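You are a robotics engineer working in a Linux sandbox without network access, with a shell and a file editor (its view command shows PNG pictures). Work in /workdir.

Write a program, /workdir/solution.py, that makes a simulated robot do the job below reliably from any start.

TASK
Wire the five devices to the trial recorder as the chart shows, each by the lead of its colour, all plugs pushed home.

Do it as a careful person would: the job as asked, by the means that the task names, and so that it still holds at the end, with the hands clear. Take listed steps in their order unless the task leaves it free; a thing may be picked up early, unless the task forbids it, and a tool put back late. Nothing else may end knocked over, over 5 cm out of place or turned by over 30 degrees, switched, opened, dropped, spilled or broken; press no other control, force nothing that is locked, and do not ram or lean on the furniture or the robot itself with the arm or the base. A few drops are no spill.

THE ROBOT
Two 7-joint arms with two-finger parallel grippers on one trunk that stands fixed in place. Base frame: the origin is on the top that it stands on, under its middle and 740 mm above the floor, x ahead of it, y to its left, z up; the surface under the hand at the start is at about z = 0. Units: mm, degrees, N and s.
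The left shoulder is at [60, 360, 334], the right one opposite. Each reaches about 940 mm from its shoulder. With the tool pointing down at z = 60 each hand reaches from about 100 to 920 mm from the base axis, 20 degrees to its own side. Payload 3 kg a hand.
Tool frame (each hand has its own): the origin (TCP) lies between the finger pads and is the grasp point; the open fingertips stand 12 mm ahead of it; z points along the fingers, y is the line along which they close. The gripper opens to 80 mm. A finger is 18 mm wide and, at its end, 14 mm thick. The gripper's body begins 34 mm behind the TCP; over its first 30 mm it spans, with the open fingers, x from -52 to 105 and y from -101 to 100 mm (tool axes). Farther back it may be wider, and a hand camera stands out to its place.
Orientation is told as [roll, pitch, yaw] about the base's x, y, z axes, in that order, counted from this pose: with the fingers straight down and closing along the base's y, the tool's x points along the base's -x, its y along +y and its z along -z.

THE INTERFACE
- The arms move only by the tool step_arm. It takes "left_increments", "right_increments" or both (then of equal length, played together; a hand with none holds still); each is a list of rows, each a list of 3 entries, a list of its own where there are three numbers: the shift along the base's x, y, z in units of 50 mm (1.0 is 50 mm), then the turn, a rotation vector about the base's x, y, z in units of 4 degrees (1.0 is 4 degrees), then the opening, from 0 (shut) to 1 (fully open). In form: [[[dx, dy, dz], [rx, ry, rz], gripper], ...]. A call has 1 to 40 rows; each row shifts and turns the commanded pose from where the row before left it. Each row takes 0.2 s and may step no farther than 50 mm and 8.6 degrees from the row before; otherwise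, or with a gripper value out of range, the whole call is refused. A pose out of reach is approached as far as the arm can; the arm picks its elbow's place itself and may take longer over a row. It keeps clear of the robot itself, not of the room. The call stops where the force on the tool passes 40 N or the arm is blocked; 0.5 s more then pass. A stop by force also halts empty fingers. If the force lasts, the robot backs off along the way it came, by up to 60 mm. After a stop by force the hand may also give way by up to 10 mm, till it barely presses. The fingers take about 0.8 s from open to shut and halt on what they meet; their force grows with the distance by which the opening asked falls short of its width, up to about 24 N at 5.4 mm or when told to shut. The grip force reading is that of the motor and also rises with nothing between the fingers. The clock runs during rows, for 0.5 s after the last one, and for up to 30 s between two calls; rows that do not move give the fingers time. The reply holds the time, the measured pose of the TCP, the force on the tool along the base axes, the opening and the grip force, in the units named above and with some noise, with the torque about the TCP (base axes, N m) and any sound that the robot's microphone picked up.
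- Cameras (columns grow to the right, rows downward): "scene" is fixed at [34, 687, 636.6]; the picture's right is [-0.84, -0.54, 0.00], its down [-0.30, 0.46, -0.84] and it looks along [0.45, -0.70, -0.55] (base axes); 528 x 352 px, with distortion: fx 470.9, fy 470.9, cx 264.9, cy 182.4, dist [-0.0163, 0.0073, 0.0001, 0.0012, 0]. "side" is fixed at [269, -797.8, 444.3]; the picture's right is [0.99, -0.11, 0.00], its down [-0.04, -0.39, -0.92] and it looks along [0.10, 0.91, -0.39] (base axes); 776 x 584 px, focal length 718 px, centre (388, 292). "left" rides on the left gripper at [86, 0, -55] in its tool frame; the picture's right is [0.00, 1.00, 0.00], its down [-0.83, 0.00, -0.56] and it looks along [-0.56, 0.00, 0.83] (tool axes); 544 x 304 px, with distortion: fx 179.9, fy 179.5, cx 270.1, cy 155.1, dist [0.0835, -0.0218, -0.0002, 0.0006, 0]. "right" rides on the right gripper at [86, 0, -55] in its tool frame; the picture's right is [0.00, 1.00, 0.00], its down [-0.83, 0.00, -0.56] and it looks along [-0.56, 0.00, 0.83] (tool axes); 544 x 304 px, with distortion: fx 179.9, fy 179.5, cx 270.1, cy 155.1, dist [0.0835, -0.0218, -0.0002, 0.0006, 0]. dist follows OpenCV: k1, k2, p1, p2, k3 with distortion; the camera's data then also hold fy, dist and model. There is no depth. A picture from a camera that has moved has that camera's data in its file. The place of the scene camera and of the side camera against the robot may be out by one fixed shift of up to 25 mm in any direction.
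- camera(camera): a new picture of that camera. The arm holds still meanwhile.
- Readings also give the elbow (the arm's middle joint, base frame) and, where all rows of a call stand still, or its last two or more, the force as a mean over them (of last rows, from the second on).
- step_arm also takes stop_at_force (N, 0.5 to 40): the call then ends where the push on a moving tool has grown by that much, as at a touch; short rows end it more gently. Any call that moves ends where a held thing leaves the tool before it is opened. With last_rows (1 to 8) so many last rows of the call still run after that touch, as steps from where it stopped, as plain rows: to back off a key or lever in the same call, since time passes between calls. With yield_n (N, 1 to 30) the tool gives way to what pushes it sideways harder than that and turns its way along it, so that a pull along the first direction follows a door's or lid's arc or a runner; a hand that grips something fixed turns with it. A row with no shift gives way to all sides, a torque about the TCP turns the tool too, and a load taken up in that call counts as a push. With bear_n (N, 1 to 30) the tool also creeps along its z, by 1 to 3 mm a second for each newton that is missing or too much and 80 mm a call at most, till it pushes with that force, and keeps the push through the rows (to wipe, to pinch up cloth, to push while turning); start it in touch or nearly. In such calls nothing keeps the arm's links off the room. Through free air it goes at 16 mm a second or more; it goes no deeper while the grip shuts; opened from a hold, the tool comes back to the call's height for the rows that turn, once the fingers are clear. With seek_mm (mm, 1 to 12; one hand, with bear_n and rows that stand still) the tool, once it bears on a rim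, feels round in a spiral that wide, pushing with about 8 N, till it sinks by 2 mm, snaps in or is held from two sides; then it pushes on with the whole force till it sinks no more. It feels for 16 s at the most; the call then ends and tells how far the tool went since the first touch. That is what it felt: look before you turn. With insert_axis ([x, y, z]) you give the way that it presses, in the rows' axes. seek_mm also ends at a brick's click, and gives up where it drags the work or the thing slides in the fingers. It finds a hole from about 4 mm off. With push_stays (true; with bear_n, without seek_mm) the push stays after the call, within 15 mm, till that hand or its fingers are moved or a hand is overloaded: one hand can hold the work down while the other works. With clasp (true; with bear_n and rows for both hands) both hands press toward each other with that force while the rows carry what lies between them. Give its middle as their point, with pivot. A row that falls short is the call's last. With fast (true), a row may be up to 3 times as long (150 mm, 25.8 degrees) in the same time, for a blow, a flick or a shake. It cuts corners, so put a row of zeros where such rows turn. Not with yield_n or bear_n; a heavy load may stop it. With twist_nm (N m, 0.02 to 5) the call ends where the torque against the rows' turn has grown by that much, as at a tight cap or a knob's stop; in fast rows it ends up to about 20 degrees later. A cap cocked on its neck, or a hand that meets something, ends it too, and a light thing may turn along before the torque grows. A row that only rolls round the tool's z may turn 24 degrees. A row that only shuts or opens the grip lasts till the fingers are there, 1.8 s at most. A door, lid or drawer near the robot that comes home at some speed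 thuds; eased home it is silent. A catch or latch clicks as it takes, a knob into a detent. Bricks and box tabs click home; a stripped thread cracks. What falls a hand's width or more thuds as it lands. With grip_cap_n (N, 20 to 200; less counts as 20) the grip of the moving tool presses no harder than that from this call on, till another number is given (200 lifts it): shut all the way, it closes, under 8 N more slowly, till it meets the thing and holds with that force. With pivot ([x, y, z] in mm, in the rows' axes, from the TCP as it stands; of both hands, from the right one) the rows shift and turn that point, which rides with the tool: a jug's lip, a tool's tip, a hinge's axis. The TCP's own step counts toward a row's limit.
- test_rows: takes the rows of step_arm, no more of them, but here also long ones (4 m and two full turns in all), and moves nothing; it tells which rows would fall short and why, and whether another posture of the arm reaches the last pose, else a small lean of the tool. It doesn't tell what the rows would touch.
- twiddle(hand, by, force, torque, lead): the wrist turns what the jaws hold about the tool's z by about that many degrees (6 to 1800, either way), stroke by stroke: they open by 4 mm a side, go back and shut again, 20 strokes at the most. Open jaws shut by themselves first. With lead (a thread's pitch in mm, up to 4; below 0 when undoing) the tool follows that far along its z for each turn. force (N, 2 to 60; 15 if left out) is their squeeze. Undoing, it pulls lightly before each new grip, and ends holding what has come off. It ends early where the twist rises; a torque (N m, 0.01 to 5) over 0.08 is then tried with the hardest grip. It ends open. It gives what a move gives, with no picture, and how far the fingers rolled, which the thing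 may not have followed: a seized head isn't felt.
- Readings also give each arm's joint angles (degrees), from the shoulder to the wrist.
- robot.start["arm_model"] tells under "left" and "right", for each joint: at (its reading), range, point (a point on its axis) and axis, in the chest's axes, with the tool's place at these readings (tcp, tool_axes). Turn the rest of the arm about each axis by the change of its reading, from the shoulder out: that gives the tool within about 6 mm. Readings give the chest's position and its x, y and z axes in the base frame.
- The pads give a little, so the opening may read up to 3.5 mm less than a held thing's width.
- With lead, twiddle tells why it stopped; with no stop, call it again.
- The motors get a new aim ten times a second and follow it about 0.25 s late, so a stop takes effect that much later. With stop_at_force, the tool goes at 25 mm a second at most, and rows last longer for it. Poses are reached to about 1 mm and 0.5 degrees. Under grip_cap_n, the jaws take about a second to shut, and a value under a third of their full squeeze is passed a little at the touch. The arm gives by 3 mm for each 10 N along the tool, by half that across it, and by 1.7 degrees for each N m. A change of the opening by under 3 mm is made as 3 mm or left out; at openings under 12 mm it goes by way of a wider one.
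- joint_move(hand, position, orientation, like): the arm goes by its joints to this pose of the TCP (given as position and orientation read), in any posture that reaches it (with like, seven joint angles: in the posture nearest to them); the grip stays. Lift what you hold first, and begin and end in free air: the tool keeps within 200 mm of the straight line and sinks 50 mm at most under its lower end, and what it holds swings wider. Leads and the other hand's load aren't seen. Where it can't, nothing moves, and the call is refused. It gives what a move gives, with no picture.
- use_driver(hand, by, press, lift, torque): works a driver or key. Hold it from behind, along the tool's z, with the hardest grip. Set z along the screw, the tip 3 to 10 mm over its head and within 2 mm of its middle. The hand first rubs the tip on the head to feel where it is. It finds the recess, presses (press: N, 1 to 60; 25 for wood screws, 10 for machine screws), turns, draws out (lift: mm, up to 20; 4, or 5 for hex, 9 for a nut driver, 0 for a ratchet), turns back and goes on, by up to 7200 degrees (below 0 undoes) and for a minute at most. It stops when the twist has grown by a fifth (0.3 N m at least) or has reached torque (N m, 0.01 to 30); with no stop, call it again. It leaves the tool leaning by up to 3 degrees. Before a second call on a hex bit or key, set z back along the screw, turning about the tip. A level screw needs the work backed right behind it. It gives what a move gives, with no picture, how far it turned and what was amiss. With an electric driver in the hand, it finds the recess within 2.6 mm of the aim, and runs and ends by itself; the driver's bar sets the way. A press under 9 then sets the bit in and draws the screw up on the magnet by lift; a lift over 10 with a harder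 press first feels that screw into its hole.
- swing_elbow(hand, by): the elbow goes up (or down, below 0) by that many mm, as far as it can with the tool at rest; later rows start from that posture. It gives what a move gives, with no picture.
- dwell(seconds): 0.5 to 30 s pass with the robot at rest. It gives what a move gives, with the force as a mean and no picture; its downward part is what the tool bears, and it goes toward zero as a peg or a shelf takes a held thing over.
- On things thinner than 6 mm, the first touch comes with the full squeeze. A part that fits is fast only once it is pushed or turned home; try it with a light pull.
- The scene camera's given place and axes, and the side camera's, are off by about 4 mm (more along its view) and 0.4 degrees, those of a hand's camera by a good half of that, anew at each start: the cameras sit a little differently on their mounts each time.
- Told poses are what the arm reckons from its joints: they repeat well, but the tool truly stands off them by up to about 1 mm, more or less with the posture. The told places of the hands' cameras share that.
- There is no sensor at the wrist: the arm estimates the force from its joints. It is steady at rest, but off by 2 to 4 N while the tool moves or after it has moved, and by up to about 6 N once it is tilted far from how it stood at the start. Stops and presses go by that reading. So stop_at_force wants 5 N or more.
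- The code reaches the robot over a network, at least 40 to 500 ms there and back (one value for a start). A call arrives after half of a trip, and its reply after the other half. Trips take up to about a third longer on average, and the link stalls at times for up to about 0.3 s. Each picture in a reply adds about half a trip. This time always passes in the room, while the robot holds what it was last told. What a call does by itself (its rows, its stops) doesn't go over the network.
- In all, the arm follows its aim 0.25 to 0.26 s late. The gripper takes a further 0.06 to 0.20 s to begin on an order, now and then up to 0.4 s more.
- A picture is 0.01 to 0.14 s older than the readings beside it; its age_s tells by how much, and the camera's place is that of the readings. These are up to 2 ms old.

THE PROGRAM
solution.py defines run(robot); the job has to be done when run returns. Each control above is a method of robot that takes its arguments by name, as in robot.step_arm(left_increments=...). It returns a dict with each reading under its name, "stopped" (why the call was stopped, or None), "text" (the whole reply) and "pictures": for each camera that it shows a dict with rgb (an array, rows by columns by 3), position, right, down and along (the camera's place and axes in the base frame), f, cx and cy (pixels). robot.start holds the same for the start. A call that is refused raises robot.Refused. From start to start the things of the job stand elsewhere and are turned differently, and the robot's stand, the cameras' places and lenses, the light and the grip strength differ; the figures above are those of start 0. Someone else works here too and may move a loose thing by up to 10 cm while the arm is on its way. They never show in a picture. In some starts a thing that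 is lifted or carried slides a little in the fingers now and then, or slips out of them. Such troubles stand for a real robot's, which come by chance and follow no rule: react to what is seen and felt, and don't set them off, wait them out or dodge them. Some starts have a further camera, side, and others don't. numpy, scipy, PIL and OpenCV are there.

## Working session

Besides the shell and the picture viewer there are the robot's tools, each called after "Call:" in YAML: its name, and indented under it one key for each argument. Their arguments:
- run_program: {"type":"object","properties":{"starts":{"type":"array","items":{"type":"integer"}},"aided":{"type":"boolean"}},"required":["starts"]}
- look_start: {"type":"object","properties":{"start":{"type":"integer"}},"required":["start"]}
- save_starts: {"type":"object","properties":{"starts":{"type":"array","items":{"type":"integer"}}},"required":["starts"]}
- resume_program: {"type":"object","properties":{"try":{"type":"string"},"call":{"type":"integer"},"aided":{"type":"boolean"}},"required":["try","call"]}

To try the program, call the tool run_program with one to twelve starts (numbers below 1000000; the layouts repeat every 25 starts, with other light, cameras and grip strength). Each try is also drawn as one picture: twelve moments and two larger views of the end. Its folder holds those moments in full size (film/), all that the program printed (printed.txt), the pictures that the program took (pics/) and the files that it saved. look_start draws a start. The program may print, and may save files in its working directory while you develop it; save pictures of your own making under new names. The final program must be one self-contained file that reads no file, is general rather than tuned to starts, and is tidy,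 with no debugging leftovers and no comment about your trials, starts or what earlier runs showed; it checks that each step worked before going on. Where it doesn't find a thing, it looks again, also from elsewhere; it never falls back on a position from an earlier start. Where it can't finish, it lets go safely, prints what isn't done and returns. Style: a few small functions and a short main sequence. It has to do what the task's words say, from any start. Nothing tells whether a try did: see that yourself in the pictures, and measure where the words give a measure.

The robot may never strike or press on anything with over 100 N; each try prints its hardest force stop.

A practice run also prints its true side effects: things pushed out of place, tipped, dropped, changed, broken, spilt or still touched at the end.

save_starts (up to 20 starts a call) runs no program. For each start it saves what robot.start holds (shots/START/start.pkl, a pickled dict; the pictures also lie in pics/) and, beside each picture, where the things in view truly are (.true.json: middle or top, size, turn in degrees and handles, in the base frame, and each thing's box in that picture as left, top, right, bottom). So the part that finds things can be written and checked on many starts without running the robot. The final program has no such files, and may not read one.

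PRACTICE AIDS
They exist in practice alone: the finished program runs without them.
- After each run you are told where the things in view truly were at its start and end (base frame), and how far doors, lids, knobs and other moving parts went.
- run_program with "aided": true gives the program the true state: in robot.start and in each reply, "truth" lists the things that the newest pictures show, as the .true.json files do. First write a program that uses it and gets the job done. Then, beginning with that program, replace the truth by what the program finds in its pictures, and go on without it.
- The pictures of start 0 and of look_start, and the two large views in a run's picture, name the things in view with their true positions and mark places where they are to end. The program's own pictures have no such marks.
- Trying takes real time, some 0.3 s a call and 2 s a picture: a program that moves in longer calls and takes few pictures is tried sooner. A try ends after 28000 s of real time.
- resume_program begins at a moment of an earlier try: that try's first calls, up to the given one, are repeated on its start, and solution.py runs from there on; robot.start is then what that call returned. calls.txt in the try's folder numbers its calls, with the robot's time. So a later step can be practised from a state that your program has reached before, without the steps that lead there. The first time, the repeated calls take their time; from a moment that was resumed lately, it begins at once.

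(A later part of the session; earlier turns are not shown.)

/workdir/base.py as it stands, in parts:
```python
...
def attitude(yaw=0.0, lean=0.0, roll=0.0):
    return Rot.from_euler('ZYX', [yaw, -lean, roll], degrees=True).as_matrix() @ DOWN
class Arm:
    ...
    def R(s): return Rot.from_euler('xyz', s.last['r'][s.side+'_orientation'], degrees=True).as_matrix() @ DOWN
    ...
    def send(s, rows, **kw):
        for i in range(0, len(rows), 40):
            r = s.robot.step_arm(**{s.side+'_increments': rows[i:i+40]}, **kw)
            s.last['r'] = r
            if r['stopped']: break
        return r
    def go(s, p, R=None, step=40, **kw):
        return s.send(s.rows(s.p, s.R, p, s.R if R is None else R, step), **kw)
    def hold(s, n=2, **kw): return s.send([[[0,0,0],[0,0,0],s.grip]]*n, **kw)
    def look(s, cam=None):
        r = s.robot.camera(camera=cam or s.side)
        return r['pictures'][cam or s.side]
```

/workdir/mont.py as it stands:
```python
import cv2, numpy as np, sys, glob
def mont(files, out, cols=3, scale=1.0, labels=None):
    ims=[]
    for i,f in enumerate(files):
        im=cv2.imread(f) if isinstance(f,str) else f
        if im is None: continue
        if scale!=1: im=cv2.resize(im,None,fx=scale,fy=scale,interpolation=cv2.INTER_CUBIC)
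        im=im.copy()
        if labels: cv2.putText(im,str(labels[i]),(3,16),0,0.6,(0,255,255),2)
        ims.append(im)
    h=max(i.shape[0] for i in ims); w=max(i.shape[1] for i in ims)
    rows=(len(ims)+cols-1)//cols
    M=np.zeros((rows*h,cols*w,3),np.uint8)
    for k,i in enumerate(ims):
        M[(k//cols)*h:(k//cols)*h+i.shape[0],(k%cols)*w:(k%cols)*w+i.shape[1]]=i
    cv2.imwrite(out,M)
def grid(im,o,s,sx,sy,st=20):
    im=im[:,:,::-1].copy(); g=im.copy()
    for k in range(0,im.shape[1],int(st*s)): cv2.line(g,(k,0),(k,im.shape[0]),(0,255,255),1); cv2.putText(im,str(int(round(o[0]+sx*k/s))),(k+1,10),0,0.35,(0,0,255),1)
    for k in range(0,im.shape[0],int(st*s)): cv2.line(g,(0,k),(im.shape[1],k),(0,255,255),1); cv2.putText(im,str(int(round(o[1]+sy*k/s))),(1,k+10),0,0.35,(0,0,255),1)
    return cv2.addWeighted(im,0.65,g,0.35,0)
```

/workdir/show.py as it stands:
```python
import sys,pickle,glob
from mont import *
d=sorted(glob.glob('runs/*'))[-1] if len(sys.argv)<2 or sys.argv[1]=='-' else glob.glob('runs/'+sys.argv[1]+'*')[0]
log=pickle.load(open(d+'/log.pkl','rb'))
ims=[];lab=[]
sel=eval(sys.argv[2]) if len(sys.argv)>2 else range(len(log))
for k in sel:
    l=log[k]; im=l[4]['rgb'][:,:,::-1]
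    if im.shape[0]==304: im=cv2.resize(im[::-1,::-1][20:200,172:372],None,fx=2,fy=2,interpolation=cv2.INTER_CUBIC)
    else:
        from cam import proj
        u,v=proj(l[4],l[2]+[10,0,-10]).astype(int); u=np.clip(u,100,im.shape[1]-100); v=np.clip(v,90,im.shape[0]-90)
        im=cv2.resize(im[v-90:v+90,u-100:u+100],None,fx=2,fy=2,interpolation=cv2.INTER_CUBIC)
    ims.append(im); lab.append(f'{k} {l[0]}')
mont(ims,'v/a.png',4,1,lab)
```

View /workdir/v/a.png

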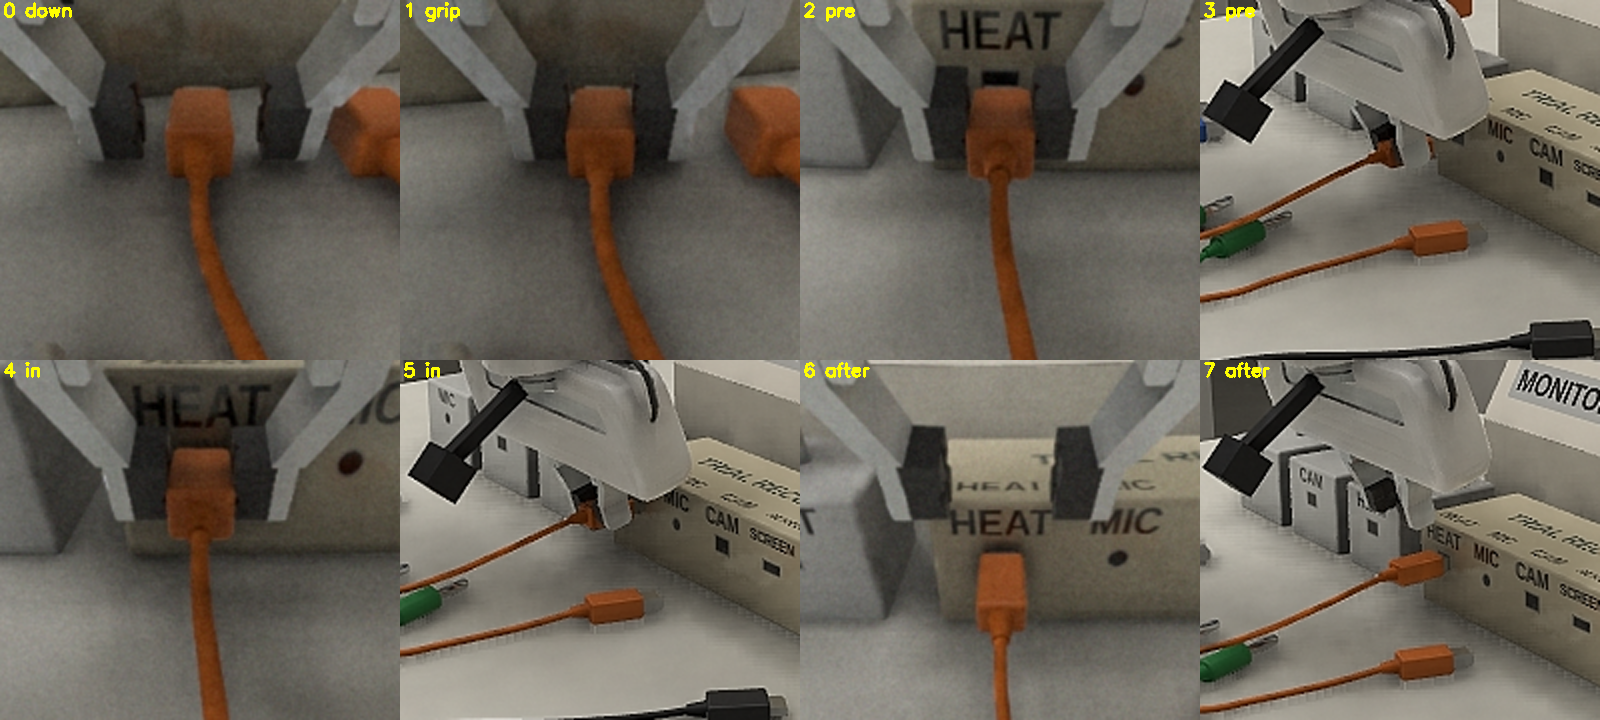

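```bash
cd /workdir; cat > exp.py <<'E'
class X:
    def __init__(s,robot):
        s.robot=robot; s.last={'r':robot.start}; s.L,s.R=Arm(robot,'left',s.last),Arm(robot,'right',s.last); s.log=[]
    def snap(s,a,tag,cam=None):
        a.hold(2); pic=a.look(cam); s.log.append((tag,a.side,a.p,a.R,pic)); pickle.dump(s.log,open('log.pkl','wb'))
    def say(self,a,tag):
        r=self.last['r']; s=a.side
        extra={k:v for k,v in r.items() if not k.startswith(('left_','right_','chest','left j','right j')) and k not in('text','t','pictures','stopped')}
        print(tag,a.p,r[s+'_orientation'],'F',r[s+'_ft_force'],'w',r[s+'_grip_width'],(r['stopped'] or '')[:200],extra or '')
    def pick(self,a,c,yaw,lean,s,op=0.4):
        u=np.array([np.cos(np.radians(yaw)),np.sin(np.radians(yaw)),0]); R=attitude(yaw,lean)
        z=12*np.cos(np.radians(lean))+9*np.sin(np.radians(lean))+1.5
        p=np.array([c[0],c[1],z])+u*(s-(z-c[2])*np.tan(np.radians(lean)))
        a.grip=op; a.go(p+[0,0,50],R); a.go(p,R,step=15); a.go(p,R); self.say(a,'down')
        a.grip=0; a.hold(1); a.hold(2); self.say(a,'grip')
        return p
E
cat base.py exp.py - > solution.py <<'E'
def run(robot):
    x=X(robot)
    def trial(a,c,yaw,front,tip,sock):
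        p=x.pick(a,c,yaw,15,front-20.5)
        a.go(p+[-10,0,28])
        dz=p[2]-c[2]; dx=20.5+dz*np.tan(np.radians(15))
        home=np.array([507-dx,sock,34.2+dz]); R=attitude(0,15)
        pre=home-[tip+5,0,0]
        a.go(pre,R)
        for off in ((1,0),(2,0),(3,0),(-1,0),(-2,0),(-3,0),(0,1),(0,2),(0,3),(0,-1),(0,-2),(0,-3)):
            q=pre+[0,off[0],off[1]]
            a.go(q,R); a.hold(1); a.go(q,R); a.hold(1)
            p0=a.p
            r=a.send([[[2/50,0,0],[0,0,0],0]]*5,stop_at_force=6)
            print(off,'from',np.round(p0-home,1),'depth',np.round(a.p-home+[tip,0,0],1),r[a.side+'_ft_force'],bool(r['stopped']))
            a.go(a.p-[10,0,0],step=5)
        a.go(pre,R); a.go(pre,R); x.snap(a,'pre')
        a.send([[[2/50,0,0],[0,0,0],0]]*int(tip/2-1))
        for k in range(9):
            r=a.send([[[2/50,0,0],[0,0,0],0]]+[[[0,0,0],[0,0,0],0]]*2); x.say(a,'push %.1f'%(a.p[0]-home[0]))
            if r['stopped']: break
        x.snap(a,'in')
        a.grip=0.38; a.hold(1); a.hold(2); x.say(a,'open'); a.go(a.p+[-10,0,40]); x.snap(a,'after'); x.snap(a,'after','side')
    trial(x.L,[459,12,7],-17,14.5,13,46.4)
    trial(x.L,[341,87,7.5],20,6,30,-1.8)
    x.L.go([400,350,200],attitude(0,0))
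    trial(x.R,[421,-183,6],-32,16.5,9,-97.6)
E
```

```text
(no output)
```

Call:
run_program:
  starts: [4]

```text
start 4: the program ran to its end; ended at 365 s after 307 calls; force stops 0; side effects: none; picture: runs/008_start4/film.png
truly, at the start (base frame, mm): green lead middle [227.0, 18.0, 3.0]; green plug middle [341.0, 87.0, 8.0], turned -70.0 degrees; green plug middle [358.0, 42.0, 8.0], turned -70.0 degrees; blue lead middle [294.0, 295.0, 3.0]; blue plug middle [419.0, 287.0, 7.0], turned -104.0 degrees; blue plug middle [407.0, 241.0, 7.0], turned -104.0 degrees; orange lead middle [331.0, 5.0, 5.0]; orange plug middle [459.0, 12.0, 7.0], turned -107.0 degrees; orange plug middle [444.0, -33.0, 7.0], turned -107.0 degrees; red lead middle [353.0, -241.0, 3.0]; red plug middle [481.0, -285.0, 8.0], turned -123.0 degrees; red plug middle [455.0, -325.0, 8.0], turned -123.0 degrees; black lead middle [305.0, -140.0, 3.0]; black plug middle [421.0, -183.0, 6.0], turned -122.0 degrees; black plug middle [396.0, -223.0, 6.0], turned -122.0 degrees; wiring chart middle [730.0, -31.0, 173.0], turned -90.0 degrees
truly, at the end (base frame, mm): green lead middle [336.0, 27.0, 10.0]; green plug middle [492.0, -2.0, 35.0], turned -90.0 degrees; green plug middle [404.0, 25.0, 8.0], turned -62.0 degrees; blue lead middle [294.0, 295.0, 3.0]; blue plug middle [419.0, 287.0, 7.0], turned -104.0 degrees; blue plug middle [407.0, 241.0, 7.0], turned -104.0 degrees; orange lead middle [354.0, 28.0, 10.0]; orange plug middle [495.0, 46.0, 34.0], turned -90.0 degrees; orange plug middle [447.0, -35.0, 7.0], turned -110.0 degrees; red lead middle [353.0, -241.0, 3.0]; red plug middle [481.0, -285.0, 8.0], turned -123.0 degrees; red plug middle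 [455.0, -325.0, 8.0], turned -123.0 degrees; black lead middle [344.0, -108.0, 10.0]; black plug middle [493.0, -98.0, 35.0], turned -90.0 degrees; black plug middle [396.0, -223.0, 6.0], turned -122.0 degrees; wiring chart middle [730.0, -31.0, 173.0], turned -90.0 degrees

push -10.7 [473.7  -2.3  41.8] [0.5, -14.1, -0.3] F [-30.3, 5.1, 2.2] w 13.8  
push -8.9 [475.5  -2.3  41.3] [0.5, -14.1, -0.3] F [-31.6, 3.9, 2.5] w 13.8  
push -6.2 [478.2  -2.4  41.1] [0.5, -14.2, -0.3] F [-29.9, 2.4, 1.5] w 13.8  
push -3.7 [480.7  -2.   40.8] [0.5, -14.2, -0.3] F [-32.0, 2.8, 1.4] w 13.8  
push -2.4 [482.   -2.1  40.9] [0.4, -14.2, -0.4] F [-31.7, 3.3, 1.8] w 13.8  
push 5.2 [489.6  -2.   41.9] [0.2, -14.4, -0.2] F [-16.8, 4.1, -0.6] w 14.1  
push 5.2 [489.6  -2.1  41.9] [0.3, -14.4, -0.2] F [-21.9, 5.1, 2.3] w 14.1  
open [489.5  -2.   42. ] [0.3, -14.3, -0.2] F [-4.0, 1.0, -2.4] w 30.1  
down [ 415.  -180.2   15.5] [0.1, -14.9, -31.7] F [-0.8, -0.2, 0.8] w 31.7  
grip [ 415.  -180.2   15.4] [0.1, -14.9, -31.6] F [-0.6, 0.2, 0.7] w 20.2  
(1, 0) from [-13.8   0.7   0.1] depth [ 2.9  1.  -0.9] [-1.6, -0.8, -0.3] True
(2, 0) from [-13.5   2.4  -0.3] depth [ 3.   2.7 -0.3] [-1.1, 0.3, 0.0] True
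(3, 0) from [-13.9   3.   -0.1] depth [ 2.9  2.8 -0.8] [-2.1, 0.2, -0.9] True
(-1, 0) from [-14.4  -1.4   0.3] depth [ 2.7 -1.6  0.5] [-1.6, 0.1, -0.5] True
(-2, 0) from [-13.8  -2.4  -0.3] depth [ 3.  -2.7  0.4] [-2.1, -0.1, 0.0] True
(-3, 0) from [-13.9  -3.   -0. ] depth [ 2.8 -3.1 -0.7] [-1.3, 0.3, -0.7] True
(0, 1) from [-14.2   0.    0.8] depth [3.  0.4 0.8] [-0.9, -0.7, -0.5] True
(0, 2) from [-13.7   0.3   2.9] depth [4.3 0.1 1.6] [-4.8, -1.2, -0.2] False
(0, 3) from [-14.1   0.4   2.5] depth [ 3.4 -0.3  2.3] [-2.2, -0.5, -2.8] True
(0, -1) from [-13.6  -0.5  -0.8] depth [ 2.7  0.3 -1.2] [-2.4, -0.4, 0.8] True
(0, -2) from [-13.4   0.2  -2.3] depth [ 3.   0.3 -2.5] [-2.1, -0.2, 0.4] True
(0, -3) from [-13.9   0.6  -2.9] depth [ 3.   0.4 -3.2] [-1.6, 0.2, -0.3] True
push -6.0 [478.  -97.8  43.7] [0.3, -15.0, -0.1] F [-0.8, 0.0, -0.3] w 20.2  
push -5.3 [478.7 -97.5  44. ] [0.2, -15.0, 0.0] F [-4.6, 0.0, 0.7] w 20.2  
push -5.2 [478.8 -97.5  44.1] [0.1, -14.8, 0.0] F [-11.1, -0.5, 2.0] w 20.2  
push -5.1 [478.9 -97.5  44.1] [0.1, -14.7, 0.0] F [-14.0, -2.0, 2.9] w 20.2  
push -5.1 [478.9 -97.6  44.3] [0.0, -14.6, 0.2] F [-20.3, -2.8, 4.5] w 20.2  
push -5.0 [479.  -97.7  44.4] [-0.1, -14.5, 0.3] F [-26.8, -4.1, 6.2] w 20.2  
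push 2.8 [486.8 -98.2  44.8] [0.1, -15.0, 0.0] F [-8.8, -2.5, 4.0] w 20.2  {'heard': 'snap'}
push 3.2 [487.2 -98.2  44.8] [0.1, -14.9, 0.1] F [-13.6, -2.2, 5.2] w 20.2  
push 3.3 [487.3 -98.3  44.8] [0.0, -14.8, 0.2] F [-21.1, -3.2, 6.8] w 20.2  
open [487.2 -98.3  44.7] [0.0, -14.9, 0.2] F [-0.7, -0.2, -0.2] w 30.1
```

```bash
cd /workdir; python3 show.py; head -52 runs/008*/printed.txt
```

```text
down [450.8  14.5  15.7] [0.0, -15.4, -17.0] F [-0.8, -1.1, -2.1] w 32.0  
grip [450.5  14.4  15.9] [0.0, -14.8, -16.9] F [-2.6, -2.3, -1.5] w 16.3  
(1, 0) from [-17.2   1.3   0.5] depth [ 3.6  1.2 -0.4] [-2.2, -2.0, -2.5] True
(2, 0) from [-17.5   2.4  -0.3] depth [ 3.6  2.6 -0. ] [-5.2, -0.4, -1.3] True
(3, 0) from [-18.1   2.7  -0.4] depth [ 3.6  2.8 -0.9] [-5.7, -1.8, -2.6] False
(-1, 0) from [-18.3  -1.2  -0.7] depth [ 5.2 -0.9 -0.8] [-4.3, 1.2, -3.7] True
(-2, 0) from [-17.7  -1.9   0.1] depth [ 3.7 -2.1  0.2] [-4.7, -2.3, -1.7] True
(-3, 0) from [-17.7  -3.2  -0.5] depth [ 3.7 -2.9 -0.5] [-5.0, -1.3, -2.2] True
(0, 1) from [-17.5  -0.2   1.4] depth [4.4 0.2 0.9] [-3.9, -1.3, -3.8] False
(0, 2) from [-17.8   0.2   2.1] depth [ 5.1 -0.7  1.4] [-3.6, -3.1, -2.2] False
(0, 3) from [-18.1  -0.3   2.5] depth [4.6 0.4 1.9] [-2.4, -1.6, -1.9] False
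(0, -1) from [-18.    0.2  -1.2] depth [ 4.6  0.1 -1.5] [-3.9, -1.0, -2.4] False
(0, -2) from [-18.    0.2  -1.9] depth [ 4.3  0.2 -1.8] [-2.4, -2.4, -3.4] False
(0, -3) from [-17.4  -0.2  -2.6] depth [ 4.  -0.2 -3. ] [-4.0, -0.9, -2.4] True
push -7.1 [477.1  46.6  42.4] [-0.1, -14.9, -0.2] F [-6.8, -1.9, -1.3] w 16.3  
push -6.1 [478.1  46.5  42.5] [-0.1, -14.9, -0.2] F [-8.3, -2.9, -1.1] w 16.3  
push -3.5 [480.7  46.4  42.6] [-0.1, -14.9, -0.3] F [-8.3, -5.0, -3.0] w 16.3  
push -2.2 [482.   46.3  42.5] [0.0, -14.8, -0.3] F [-11.3, -1.4, -3.0] w 16.3  
push -1.7 [482.5  46.4  42.7] [0.0, -14.8, -0.4] F [-13.7, -1.5, -2.4] w 16.3  
push -1.2 [483.   46.1  42.6] [0.1, -14.7, -0.4] F [-18.2, -0.8, -0.8] w 16.3  
push -0.0 [484.2  46.   42.5] [0.1, -14.6, -0.4] F [-21.7, 0.1, 1.7] w 16.3  
push 3.7 [487.9  46.5  42.6] [0.0, -14.6, -0.3] F [-15.9, -1.4, -0.8] w 16.3  {'heard': 'snap'}
push 3.7 [487.9  46.5  42.7] [0.1, -14.5, -0.3] F [-20.3, -1.0, 0.5] w 16.3  
open [488.   46.5  42.7] [0.1, -14.4, -0.3] F [-3.6, 0.2, -2.1] w 30.4  
down [325.6  80.9  16.9] [0.2, -15.1, 20.0] F [-2.6, 0.5, 8.3] w 32.0  
grip [326.4  79.2  17. ] [0.0, -15.0, 20.1] F [2.8, -6.9, 5.6] w 13.8  
(1, 0) from [-34.6   1.1   0.3] depth [3.7 1.  0.2] [-5.0, -0.9, -1.8] False
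(2, 0) from [-34.7   2.   -0.3] depth [ 3.3  1.8 -0. ] [-3.7, -0.5, -2.6] True
(3, 0) from [-35.    3.1   0.6] depth [ 3.3  2.8 -0.2] [-8.3, -1.9, -3.4] False
(-1, 0) from [-35.4  -1.1   0.5] depth [ 4.2 -1.2  0.5] [-4.5, -1.5, -1.7] True
(-2, 0) from [-34.7  -1.5  -0.1] depth [ 3.2 -2.4  0.4] [-3.1, -1.3, -3.4] True
(-3, 0) from [-34.9  -2.6  -0.1] depth [ 3.1 -2.8 -0. ] [-3.7, -1.5, -2.3] True
(0, 1) from [-35.   -0.2   1. ] depth [ 4.5 -0.9  0.5] [-4.4, -2.0, -2.8] False
(0, 2) from [-35.   -0.1   2. ] depth [4.7 0.2 1.6] [-2.2, -2.0, -2.8] False
(0, 3) from [-35.2   0.2   2.5] depth [ 4.8 -0.7  2.8] [-4.4, -1.2, -3.2] False
(0, -1) from [-35.9  -0.4  -1.1] depth [ 3.2 -0.9 -1.4] [-5.9, -4.1, -3.4] False
(0, -2) from [-35.3  -0.4  -2.5] depth [ 3.4  0.  -2.3] [-7.7, -0.6, -2.0] False
(0, -3) from [-34.8  -0.4  -3.2] depth [ 3.3 -0.4 -3.5] [-4.0, -0.4, -4.3] True
push -14.4 [470.   -2.2  42. ] [0.5, -14.2, -0.3] F [-32.6, 2.8, 2.7] w 13.4  
push -13.2 [471.2  -2.3  41.8] [0.5, -14.1, -0.3] F [-32.7, 3.5, 2.9] w 13.4  
push -10.7 [473.7  -2.3  41.8] [0.5, -14.1, -0.3] F [-30.3, 5.1, 2.2] w 13.8  
push -8.9 [475.5  -2.3  41.3] [0.5, -14.1, -0.3] F [-31.6, 3.9, 2.5] w 13.8  
push -6.2 [478.2  -2.4  41.1] [0.5, -14.2, -0.3] F [-29.9, 2.4, 1.5] w 13.8  
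push -3.7 [480.7  -2.   40.8] [0.5, -14.2, -0.3] F [-32.0, 2.8, 1.4] w 13.8  
push -2.4 [482.   -2.1  40.9] [0.4, -14.2, -0.4] F [-31.7, 3.3, 1.8] w 13.8  
push 5.2 [489.6  -2.   41.9] [0.2, -14.4, -0.2] F [-16.8, 4.1, -0.6] w 14.1  
push 5.2 [489.6  -2.1  41.9] [0.3, -14.4, -0.2] F [-21.9, 5.1, 2.3] w 14.1  
open [489.5  -2.   42. ] [0.3, -14.3, -0.2] F [-4.0, 1.0, -2.4] w 30.1  
down [ 415.  -180.2   15.5] [0.1, -14.9, -31.7] F [-0.8, -0.2, 0.8] w 31.7  
grip [ 415.  -180.2   15.4] [0.1, -14.9, -31.6] F [-0.6, 0.2, 0.7] w 20.2  
(1, 0) from [-13.8   0.7   0.1] depth [ 2.9  1.  -0.9] [-1.6, -0.8, -0.3] True
(2, 0) from [-13.5   2.4  -0.3] depth [ 3.   2.7 -0.3] [-1.1, 0.3, 0.0] True
```

View /workdir/v/a.png

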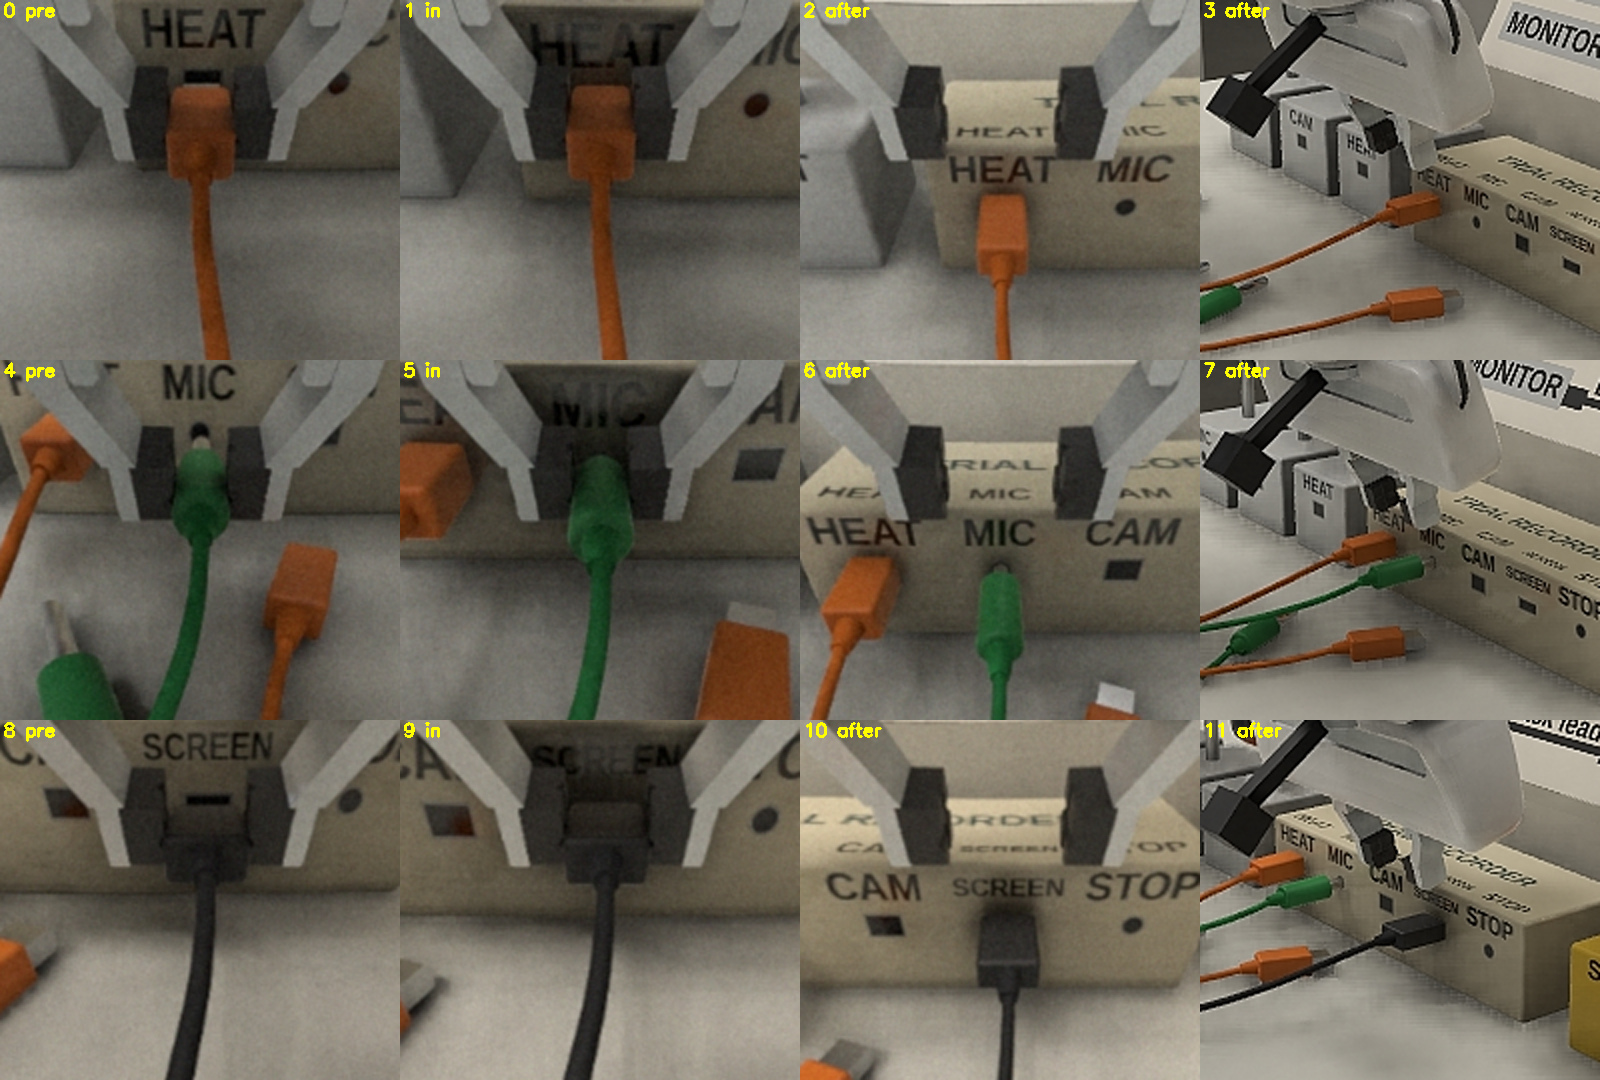

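```bash
cd /workdir; cat base.py exp.py - > solution.py <<'E'
def run(robot):
    x=X(robot)
    def trial(a,c,yaw,front,tip,sock,off,op=0.4,g=20.5):
        p=x.pick(a,c,yaw,15,front-g,op)
        a.go(p+[-10,0,28])
        dz=p[2]-c[2]; dx=g+dz*np.tan(np.radians(15))
        home=np.array([510-dx,sock,34.5+dz]); R=attitude(0,15)
        pre=home-[tip+5,0,0]
        a.go(pre-[10,0,0],R)
        q=pre+[0,off[0],off[1]]
        a.go(q,R); a.hold(1); a.go(q,R); x.snap(a,'pre')
        t=x.last['r']['t']
        r=a.hold(2,bear_n=14,seek_mm=5,insert_axis=[1,0,0]); x.say(a,'seek %s %.1fs'%(np.round(a.p-home,1),r['t']-t))
        for k in range(14):
            r=a.send([[[3/50,0,0],[0,0,0],0]]+[[[0,0,0],[0,0,0],0]]*2); x.say(a,'push %.1f'%(a.p[0]-home[0]))
            if r['stopped'] or 'heard' in r or r[a.side+'_ft_force'][0]<-30: break
        x.snap(a,'in')
        a.grip=0.38; a.hold(1); a.hold(2); x.say(a,'open'); a.go(a.p+[-10,0,40]); x.snap(a,'after'); x.snap(a,'after','side')
    trial(x.L,[459,12,7],-17,14.5,13,46.4,(2,-1))
    trial(x.L,[341,87,7.5],20,6,30,-1.8,(-1.5,1.5),0.3,16)
    x.L.go([400,350,200],attitude(0,0))
    trial(x.R,[421,-183,6],-32,16.5,9,-97.6,(-1.5,-1.5))
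    trial(x.R,[455,-325,7.5],-33,6,30,-146,(0,0),0.4,16)
E
```

```text
(no output)
```

Call:
run_program:
  starts: [4]

```text
start 4: the program ran to its end; ended at 140 s after 104 calls; force stops 0; side effects: none; picture: runs/009_start4/film.png
truly, at the start (base frame, mm): green lead middle [227.0, 18.0, 3.0]; green plug middle [341.0, 87.0, 8.0], turned -70.0 degrees; green plug middle [358.0, 42.0, 8.0], turned -70.0 degrees; blue lead middle [294.0, 295.0, 3.0]; blue plug middle [419.0, 287.0, 7.0], turned -104.0 degrees; blue plug middle [407.0, 241.0, 7.0], turned -104.0 degrees; orange lead middle [331.0, 5.0, 5.0]; orange plug middle [459.0, 12.0, 7.0], turned -107.0 degrees; orange plug middle [444.0, -33.0, 7.0], turned -107.0 degrees; red lead middle [353.0, -241.0, 3.0]; red plug middle [481.0, -285.0, 8.0], turned -123.0 degrees; red plug middle [455.0, -325.0, 8.0], turned -123.0 degrees; black lead middle [305.0, -140.0, 3.0]; black plug middle [421.0, -183.0, 6.0], turned -122.0 degrees; black plug middle [396.0, -223.0, 6.0], turned -122.0 degrees; wiring chart middle [730.0, -31.0, 173.0], turned -90.0 degrees
truly, at the end (base frame, mm): green lead middle [361.0, -23.0, 10.0]; green plug middle [504.0, -2.0, 35.0], turned -89.0 degrees; green plug middle [423.0, 64.0, 8.0], turned -28.0 degrees; blue lead middle [294.0, 295.0, 3.0]; blue plug middle [419.0, 287.0, 7.0], turned -104.0 degrees; blue plug middle [407.0, 241.0, 7.0], turned -104.0 degrees; orange lead middle [366.0, 24.0, 12.0]; orange plug middle [494.0, 46.0, 35.0], turned -90.0 degrees; orange plug middle [470.0, -42.0, 7.0], turned -126.0 degrees; red lead middle [369.0, -173.0, 9.0]; red plug middle [453.0, -282.0, 8.0], turned -137.0 degrees; red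 plug middle [504.0, -146.0, 35.0], turned -90.0 degrees; black lead middle [351.0, -100.0, 10.0]; black plug middle [493.0, -97.0, 34.0], turned -91.0 degrees; black plug middle [407.0, -218.0, 6.0], turned -135.0 degrees; wiring chart middle [730.0, -31.0, 173.0], turned -90.0 degrees
 commanded pose is now the measured one'}
push -11.7 [480.2  -2.6  43.8] [0.5, -14.3, 0.5] F [-9.8, 0.3, 0.4] w 13.8  
push -10.9 [481.   -2.7  43.6] [0.7, -14.2, 0.5] F [-18.1, 3.0, 1.3] w 13.8  
push -6.2 [485.7  -2.6  43.1] [0.6, -14.2, 0.4] F [-12.4, 1.5, -0.4] w 13.8  
push -2.9 [489.   -2.7  43.4] [0.6, -14.3, 0.4] F [-12.5, 3.0, 0.7] w 13.8  
push -0.7 [491.2  -2.6  43. ] [0.7, -14.1, 0.4] F [-14.2, 2.7, 2.1] w 13.8  {'heard': 'snap'}
open [491.2  -2.6  43. ] [0.7, -14.1, 0.4] F [-3.7, -0.3, -0.7] w 30.7  
down [ 415.4 -178.7   15.1] [0.0, -15.0, -31.9] F [-0.6, -0.3, -0.4] w 31.7  
grip [ 415.4 -178.9   15.1] [0.0, -15.0, -32.2] F [-0.6, -0.4, -0.3] w 20.2  
seek [-4.5 -0.4 -1.6] 12.3s [482.5 -98.   42.3] [0.5, -14.8, -0.8] F [-3.1, 0.2, -0.5] w 20.2 stopped in row 2 (right hand): it sank and bears again, or is held from two sides; the commanded pose is now the measured one {'the right tool went since the first touch': [3.4, 0.8, -0.8], 'stopped in row 2 (right hand)': 'it sank and bears again, or is held from two sides; the commanded pose is now the measured one'}
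push -4.5 [482.5 -98.   42.4] [0.4, -14.7, -0.8] F [-12.0, -1.9, 1.8] w 20.2  
push -1.4 [485.6 -98.   42.6] [0.4, -14.7, -0.7] F [-10.0, -1.0, 1.6] w 20.2  {'heard': 'snap'}
open [485.6 -98.   42.5] [0.5, -14.8, -0.8] F [-1.7, 0.0, -0.3] w 30.1  
down [ 444.7 -318.5   15.2] [0.2, -14.9, -33.3] F [-0.5, -1.0, -0.2] w 30.1  
grip [ 444.7 -318.5   15.3] [0.2, -14.9, -33.3] F [-0.9, -0.8, 0.3] w 13.8  
seek [-11.1  -0.3  -0.4] 5.0s [ 480.8 -146.3   42. ] [-0.7, -13.3, 0.1] F [-3.0, 0.0, -0.6] w 13.8 stopped in row 2 (right hand): it sank and bears again, or is held from two sides; the commanded pose is now the measured one {'the right tool went since the first touch': [18.0, -0.3, 0.7], 'stopped in row 2 (right hand)': 'it sank and bears again, or is held from two sides; the commanded pose is now the measured one'}
push -11.0 [ 480.9 -146.4   42.1] [-0.8, -13.1, 0.2] F [-12.6, -0.7, 1.7] w 13.8  
push -9.9 [ 482.  -146.3   42.4] [-0.9, -13.0, 0.2] F [-16.4, -2.0, 2.5] w 13.8  
push -6.1 [ 485.8 -146.2   42. ] [-0.9, -12.8, 0.2] F [-14.4, -2.5, 1.5] w 13.8  
push -4.3 [ 487.6 -146.2   41.9] [-0.9, -12.7, 0.3] F [-17.1, -2.7, 3.1] w 13.8  
push -0.8 [ 491.1 -146.2   41.6] [-0.9, -12.7, 0.3] F [-15.8, -1.8, 2.3] w 13.8  
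push 1.1 [ 493.  -146.2   41.6] [-0.9, -12.7, 0.3] F [-18.6, -2.0, 0.9] w 13.8  {'heard': 'snap'}
open [ 492.9 -146.3   41.7] [-1.0, -12.6, 0.4] F [-1.1, -0.8, -0.9] w 29.8
```

```bash
cd /workdir; python3 show.py; cat runs/009*/printed.txt | head -40
```

```text
down [451.2  14.5  15. ] [-0.3, -15.1, -16.7] F [-2.3, 0.3, -3.6] w 32.0  
grip [451.2  14.4  14.9] [0.1, -14.8, -16.8] F [-1.8, -0.9, -3.3] w 16.3  
seek [-3.7  0.  -0.3] 4.2s [483.5  46.4  42.6] [0.0, -14.6, -0.2] F [-5.5, -1.0, -2.9] w 16.3 stopped in row 2 (left hand): it sank and bears again, or is held from two sides; the commanded pose is now the measured one {'the left tool went since the first touch': [5.6, -0.5, 0.2], 'stopped in row 2 (left hand)': 'it sank and bears again, or is held from two sides; the commanded pose is now the measured one'}
push -3.6 [483.6  46.3  42.7] [0.2, -14.4, -0.2] F [-15.0, 1.5, -0.2] w 16.3  
push -0.6 [486.6  46.   42.7] [0.1, -14.4, -0.2] F [-11.2, -0.2, 0.7] w 16.3  {'heard': 'snap'}
open [486.6  46.   42.6] [0.0, -14.5, -0.2] F [-3.1, -1.7, -1.0] w 30.4  
down [328.7  82.9  16. ] [0.2, -15.0, 19.8] F [-1.1, -0.6, -2.3] w 24.3  
grip [328.8  82.9  16. ] [0.2, -15.0, 19.8] F [-1.0, -0.6, -2.0] w 13.8  
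seek [-11.7  -0.8   1.4] 4.2s [480.2  -2.6  43.8] [0.4, -14.3, 0.6] F [-4.3, -0.3, -1.1] w 13.8 stopped in row 2 (left hand): it sank and bears again, or is held from two sides; the commanded pose is now the measured one {'the left tool went since the first touch': [16.8, 0.3, 0.4], 'stopped in row 2 (left hand)': 'it sank and bears again, or is held from two sides; the commanded pose is now the measured one'}
push -11.7 [480.2  -2.6  43.8] [0.5, -14.3, 0.5] F [-9.8, 0.3, 0.4] w 13.8  
push -10.9 [481.   -2.7  43.6] [0.7, -14.2, 0.5] F [-18.1, 3.0, 1.3] w 13.8  
push -6.2 [485.7  -2.6  43.1] [0.6, -14.2, 0.4] F [-12.4, 1.5, -0.4] w 13.8  
push -2.9 [489.   -2.7  43.4] [0.6, -14.3, 0.4] F [-12.5, 3.0, 0.7] w 13.8  
push -0.7 [491.2  -2.6  43. ] [0.7, -14.1, 0.4] F [-14.2, 2.7, 2.1] w 13.8  {'heard': 'snap'}
open [491.2  -2.6  43. ] [0.7, -14.1, 0.4] F [-3.7, -0.3, -0.7] w 30.7  
down [ 415.4 -178.7   15.1] [0.0, -15.0, -31.9] F [-0.6, -0.3, -0.4] w 31.7  
grip [ 415.4 -178.9   15.1] [0.0, -15.0, -32.2] F [-0.6, -0.4, -0.3] w 20.2  
seek [-4.5 -0.4 -1.6] 12.3s [482.5 -98.   42.3] [0.5, -14.8, -0.8] F [-3.1, 0.2, -0.5] w 20.2 stopped in row 2 (right hand): it sank and bears again, or is held from two sides; the commanded pose is now the measured one {'the right tool went since the first touch': [3.4, 0.8, -0.8], 'stopped in row 2 (right hand)': 'it sank and bears again, or is held from two sides; the commanded pose is now the measured one'}
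push -4.5 [482.5 -98.   42.4] [0.4, -14.7, -0.8] F [-12.0, -1.9, 1.8] w 20.2  
push -1.4 [485.6 -98.   42.6] [0.4, -14.7, -0.7] F [-10.0, -1.0, 1.6] w 20.2  {'heard': 'snap'}
open [485.6 -98.   42.5] [0.5, -14.8, -0.8] F [-1.7, 0.0, -0.3] w 30.1  
down [ 444.7 -318.5   15.2] [0.2, -14.9, -33.3] F [-0.5, -1.0, -0.2] w 30.1  
grip [ 444.7 -318.5   15.3] [0.2, -14.9, -33.3] F [-0.9, -0.8, 0.3] w 13.8  
seek [-11.1  -0.3  -0.4] 5.0s [ 480.8 -146.3   42. ] [-0.7, -13.3, 0.1] F [-3.0, 0.0, -0.6] w 13.8 stopped in row 2 (right hand): it sank and bears again, or is held from two sides; the commanded pose is now the measured one {'the right tool went since the first touch': [18.0, -0.3, 0.7], 'stopped in row 2 (right hand)': 'it sank and bears again, or is held from two sides; the commanded pose is now the measured one'}
push -11.0 [ 480.9 -146.4   42.1] [-0.8, -13.1, 0.2] F [-12.6, -0.7, 1.7] w 13.8  
push -9.9 [ 482.  -146.3   42.4] [-0.9, -13.0, 0.2] F [-16.4, -2.0, 2.5] w 13.8  
push -6.1 [ 485.8 -146.2   42. ] [-0.9, -12.8, 0.2] F [-14.4, -2.5, 1.5] w 13.8  
push -4.3 [ 487.6 -146.2   41.9] [-0.9, -12.7, 0.3] F [-17.1, -2.7, 3.1] w 13.8  
push -0.8 [ 491.1 -146.2   41.6] [-0.9, -12.7, 0.3] F [-15.8, -1.8, 2.3] w 13.8  
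push 1.1 [ 493.  -146.2   41.6] [-0.9, -12.7, 0.3] F [-18.6, -2.0, 0.9] w 13.8  {'heard': 'snap'}
open [ 492.9 -146.3   41.7] [-1.0, -12.6, 0.4] F [-1.1, -0.8, -0.9] w 29.8  
```

```bash
cd /workdir
cat base.py exp.py - > solution.py <<'E'
def run(robot):
    x=X(robot); L,R=x.L,x.R
    L.go([380,200,280],attitude(0,-20)); R.go([380,-200,280],attitude(0,-20))
    x.snap(L,'top'); x.snap(R,'top')
    R.go([400,-400,250],attitude(0,0))
    for y in (330,190,50):
        L.go([430,y,120],attitude(0,5)); x.snap(L,'row')
    L.go([380,130,70],attitude(0,-20)); x.snap(L,'near')
    L.go([400,400,250],attitude(0,0))
    for y in (-330,-190,-50):
        R.go([430,y,120],attitude(0,5)); x.snap(R,'row')
    R.go([400,-170,70],attitude(0,-20)); x.snap(R,'near')
E
```

```text
(no output)
```

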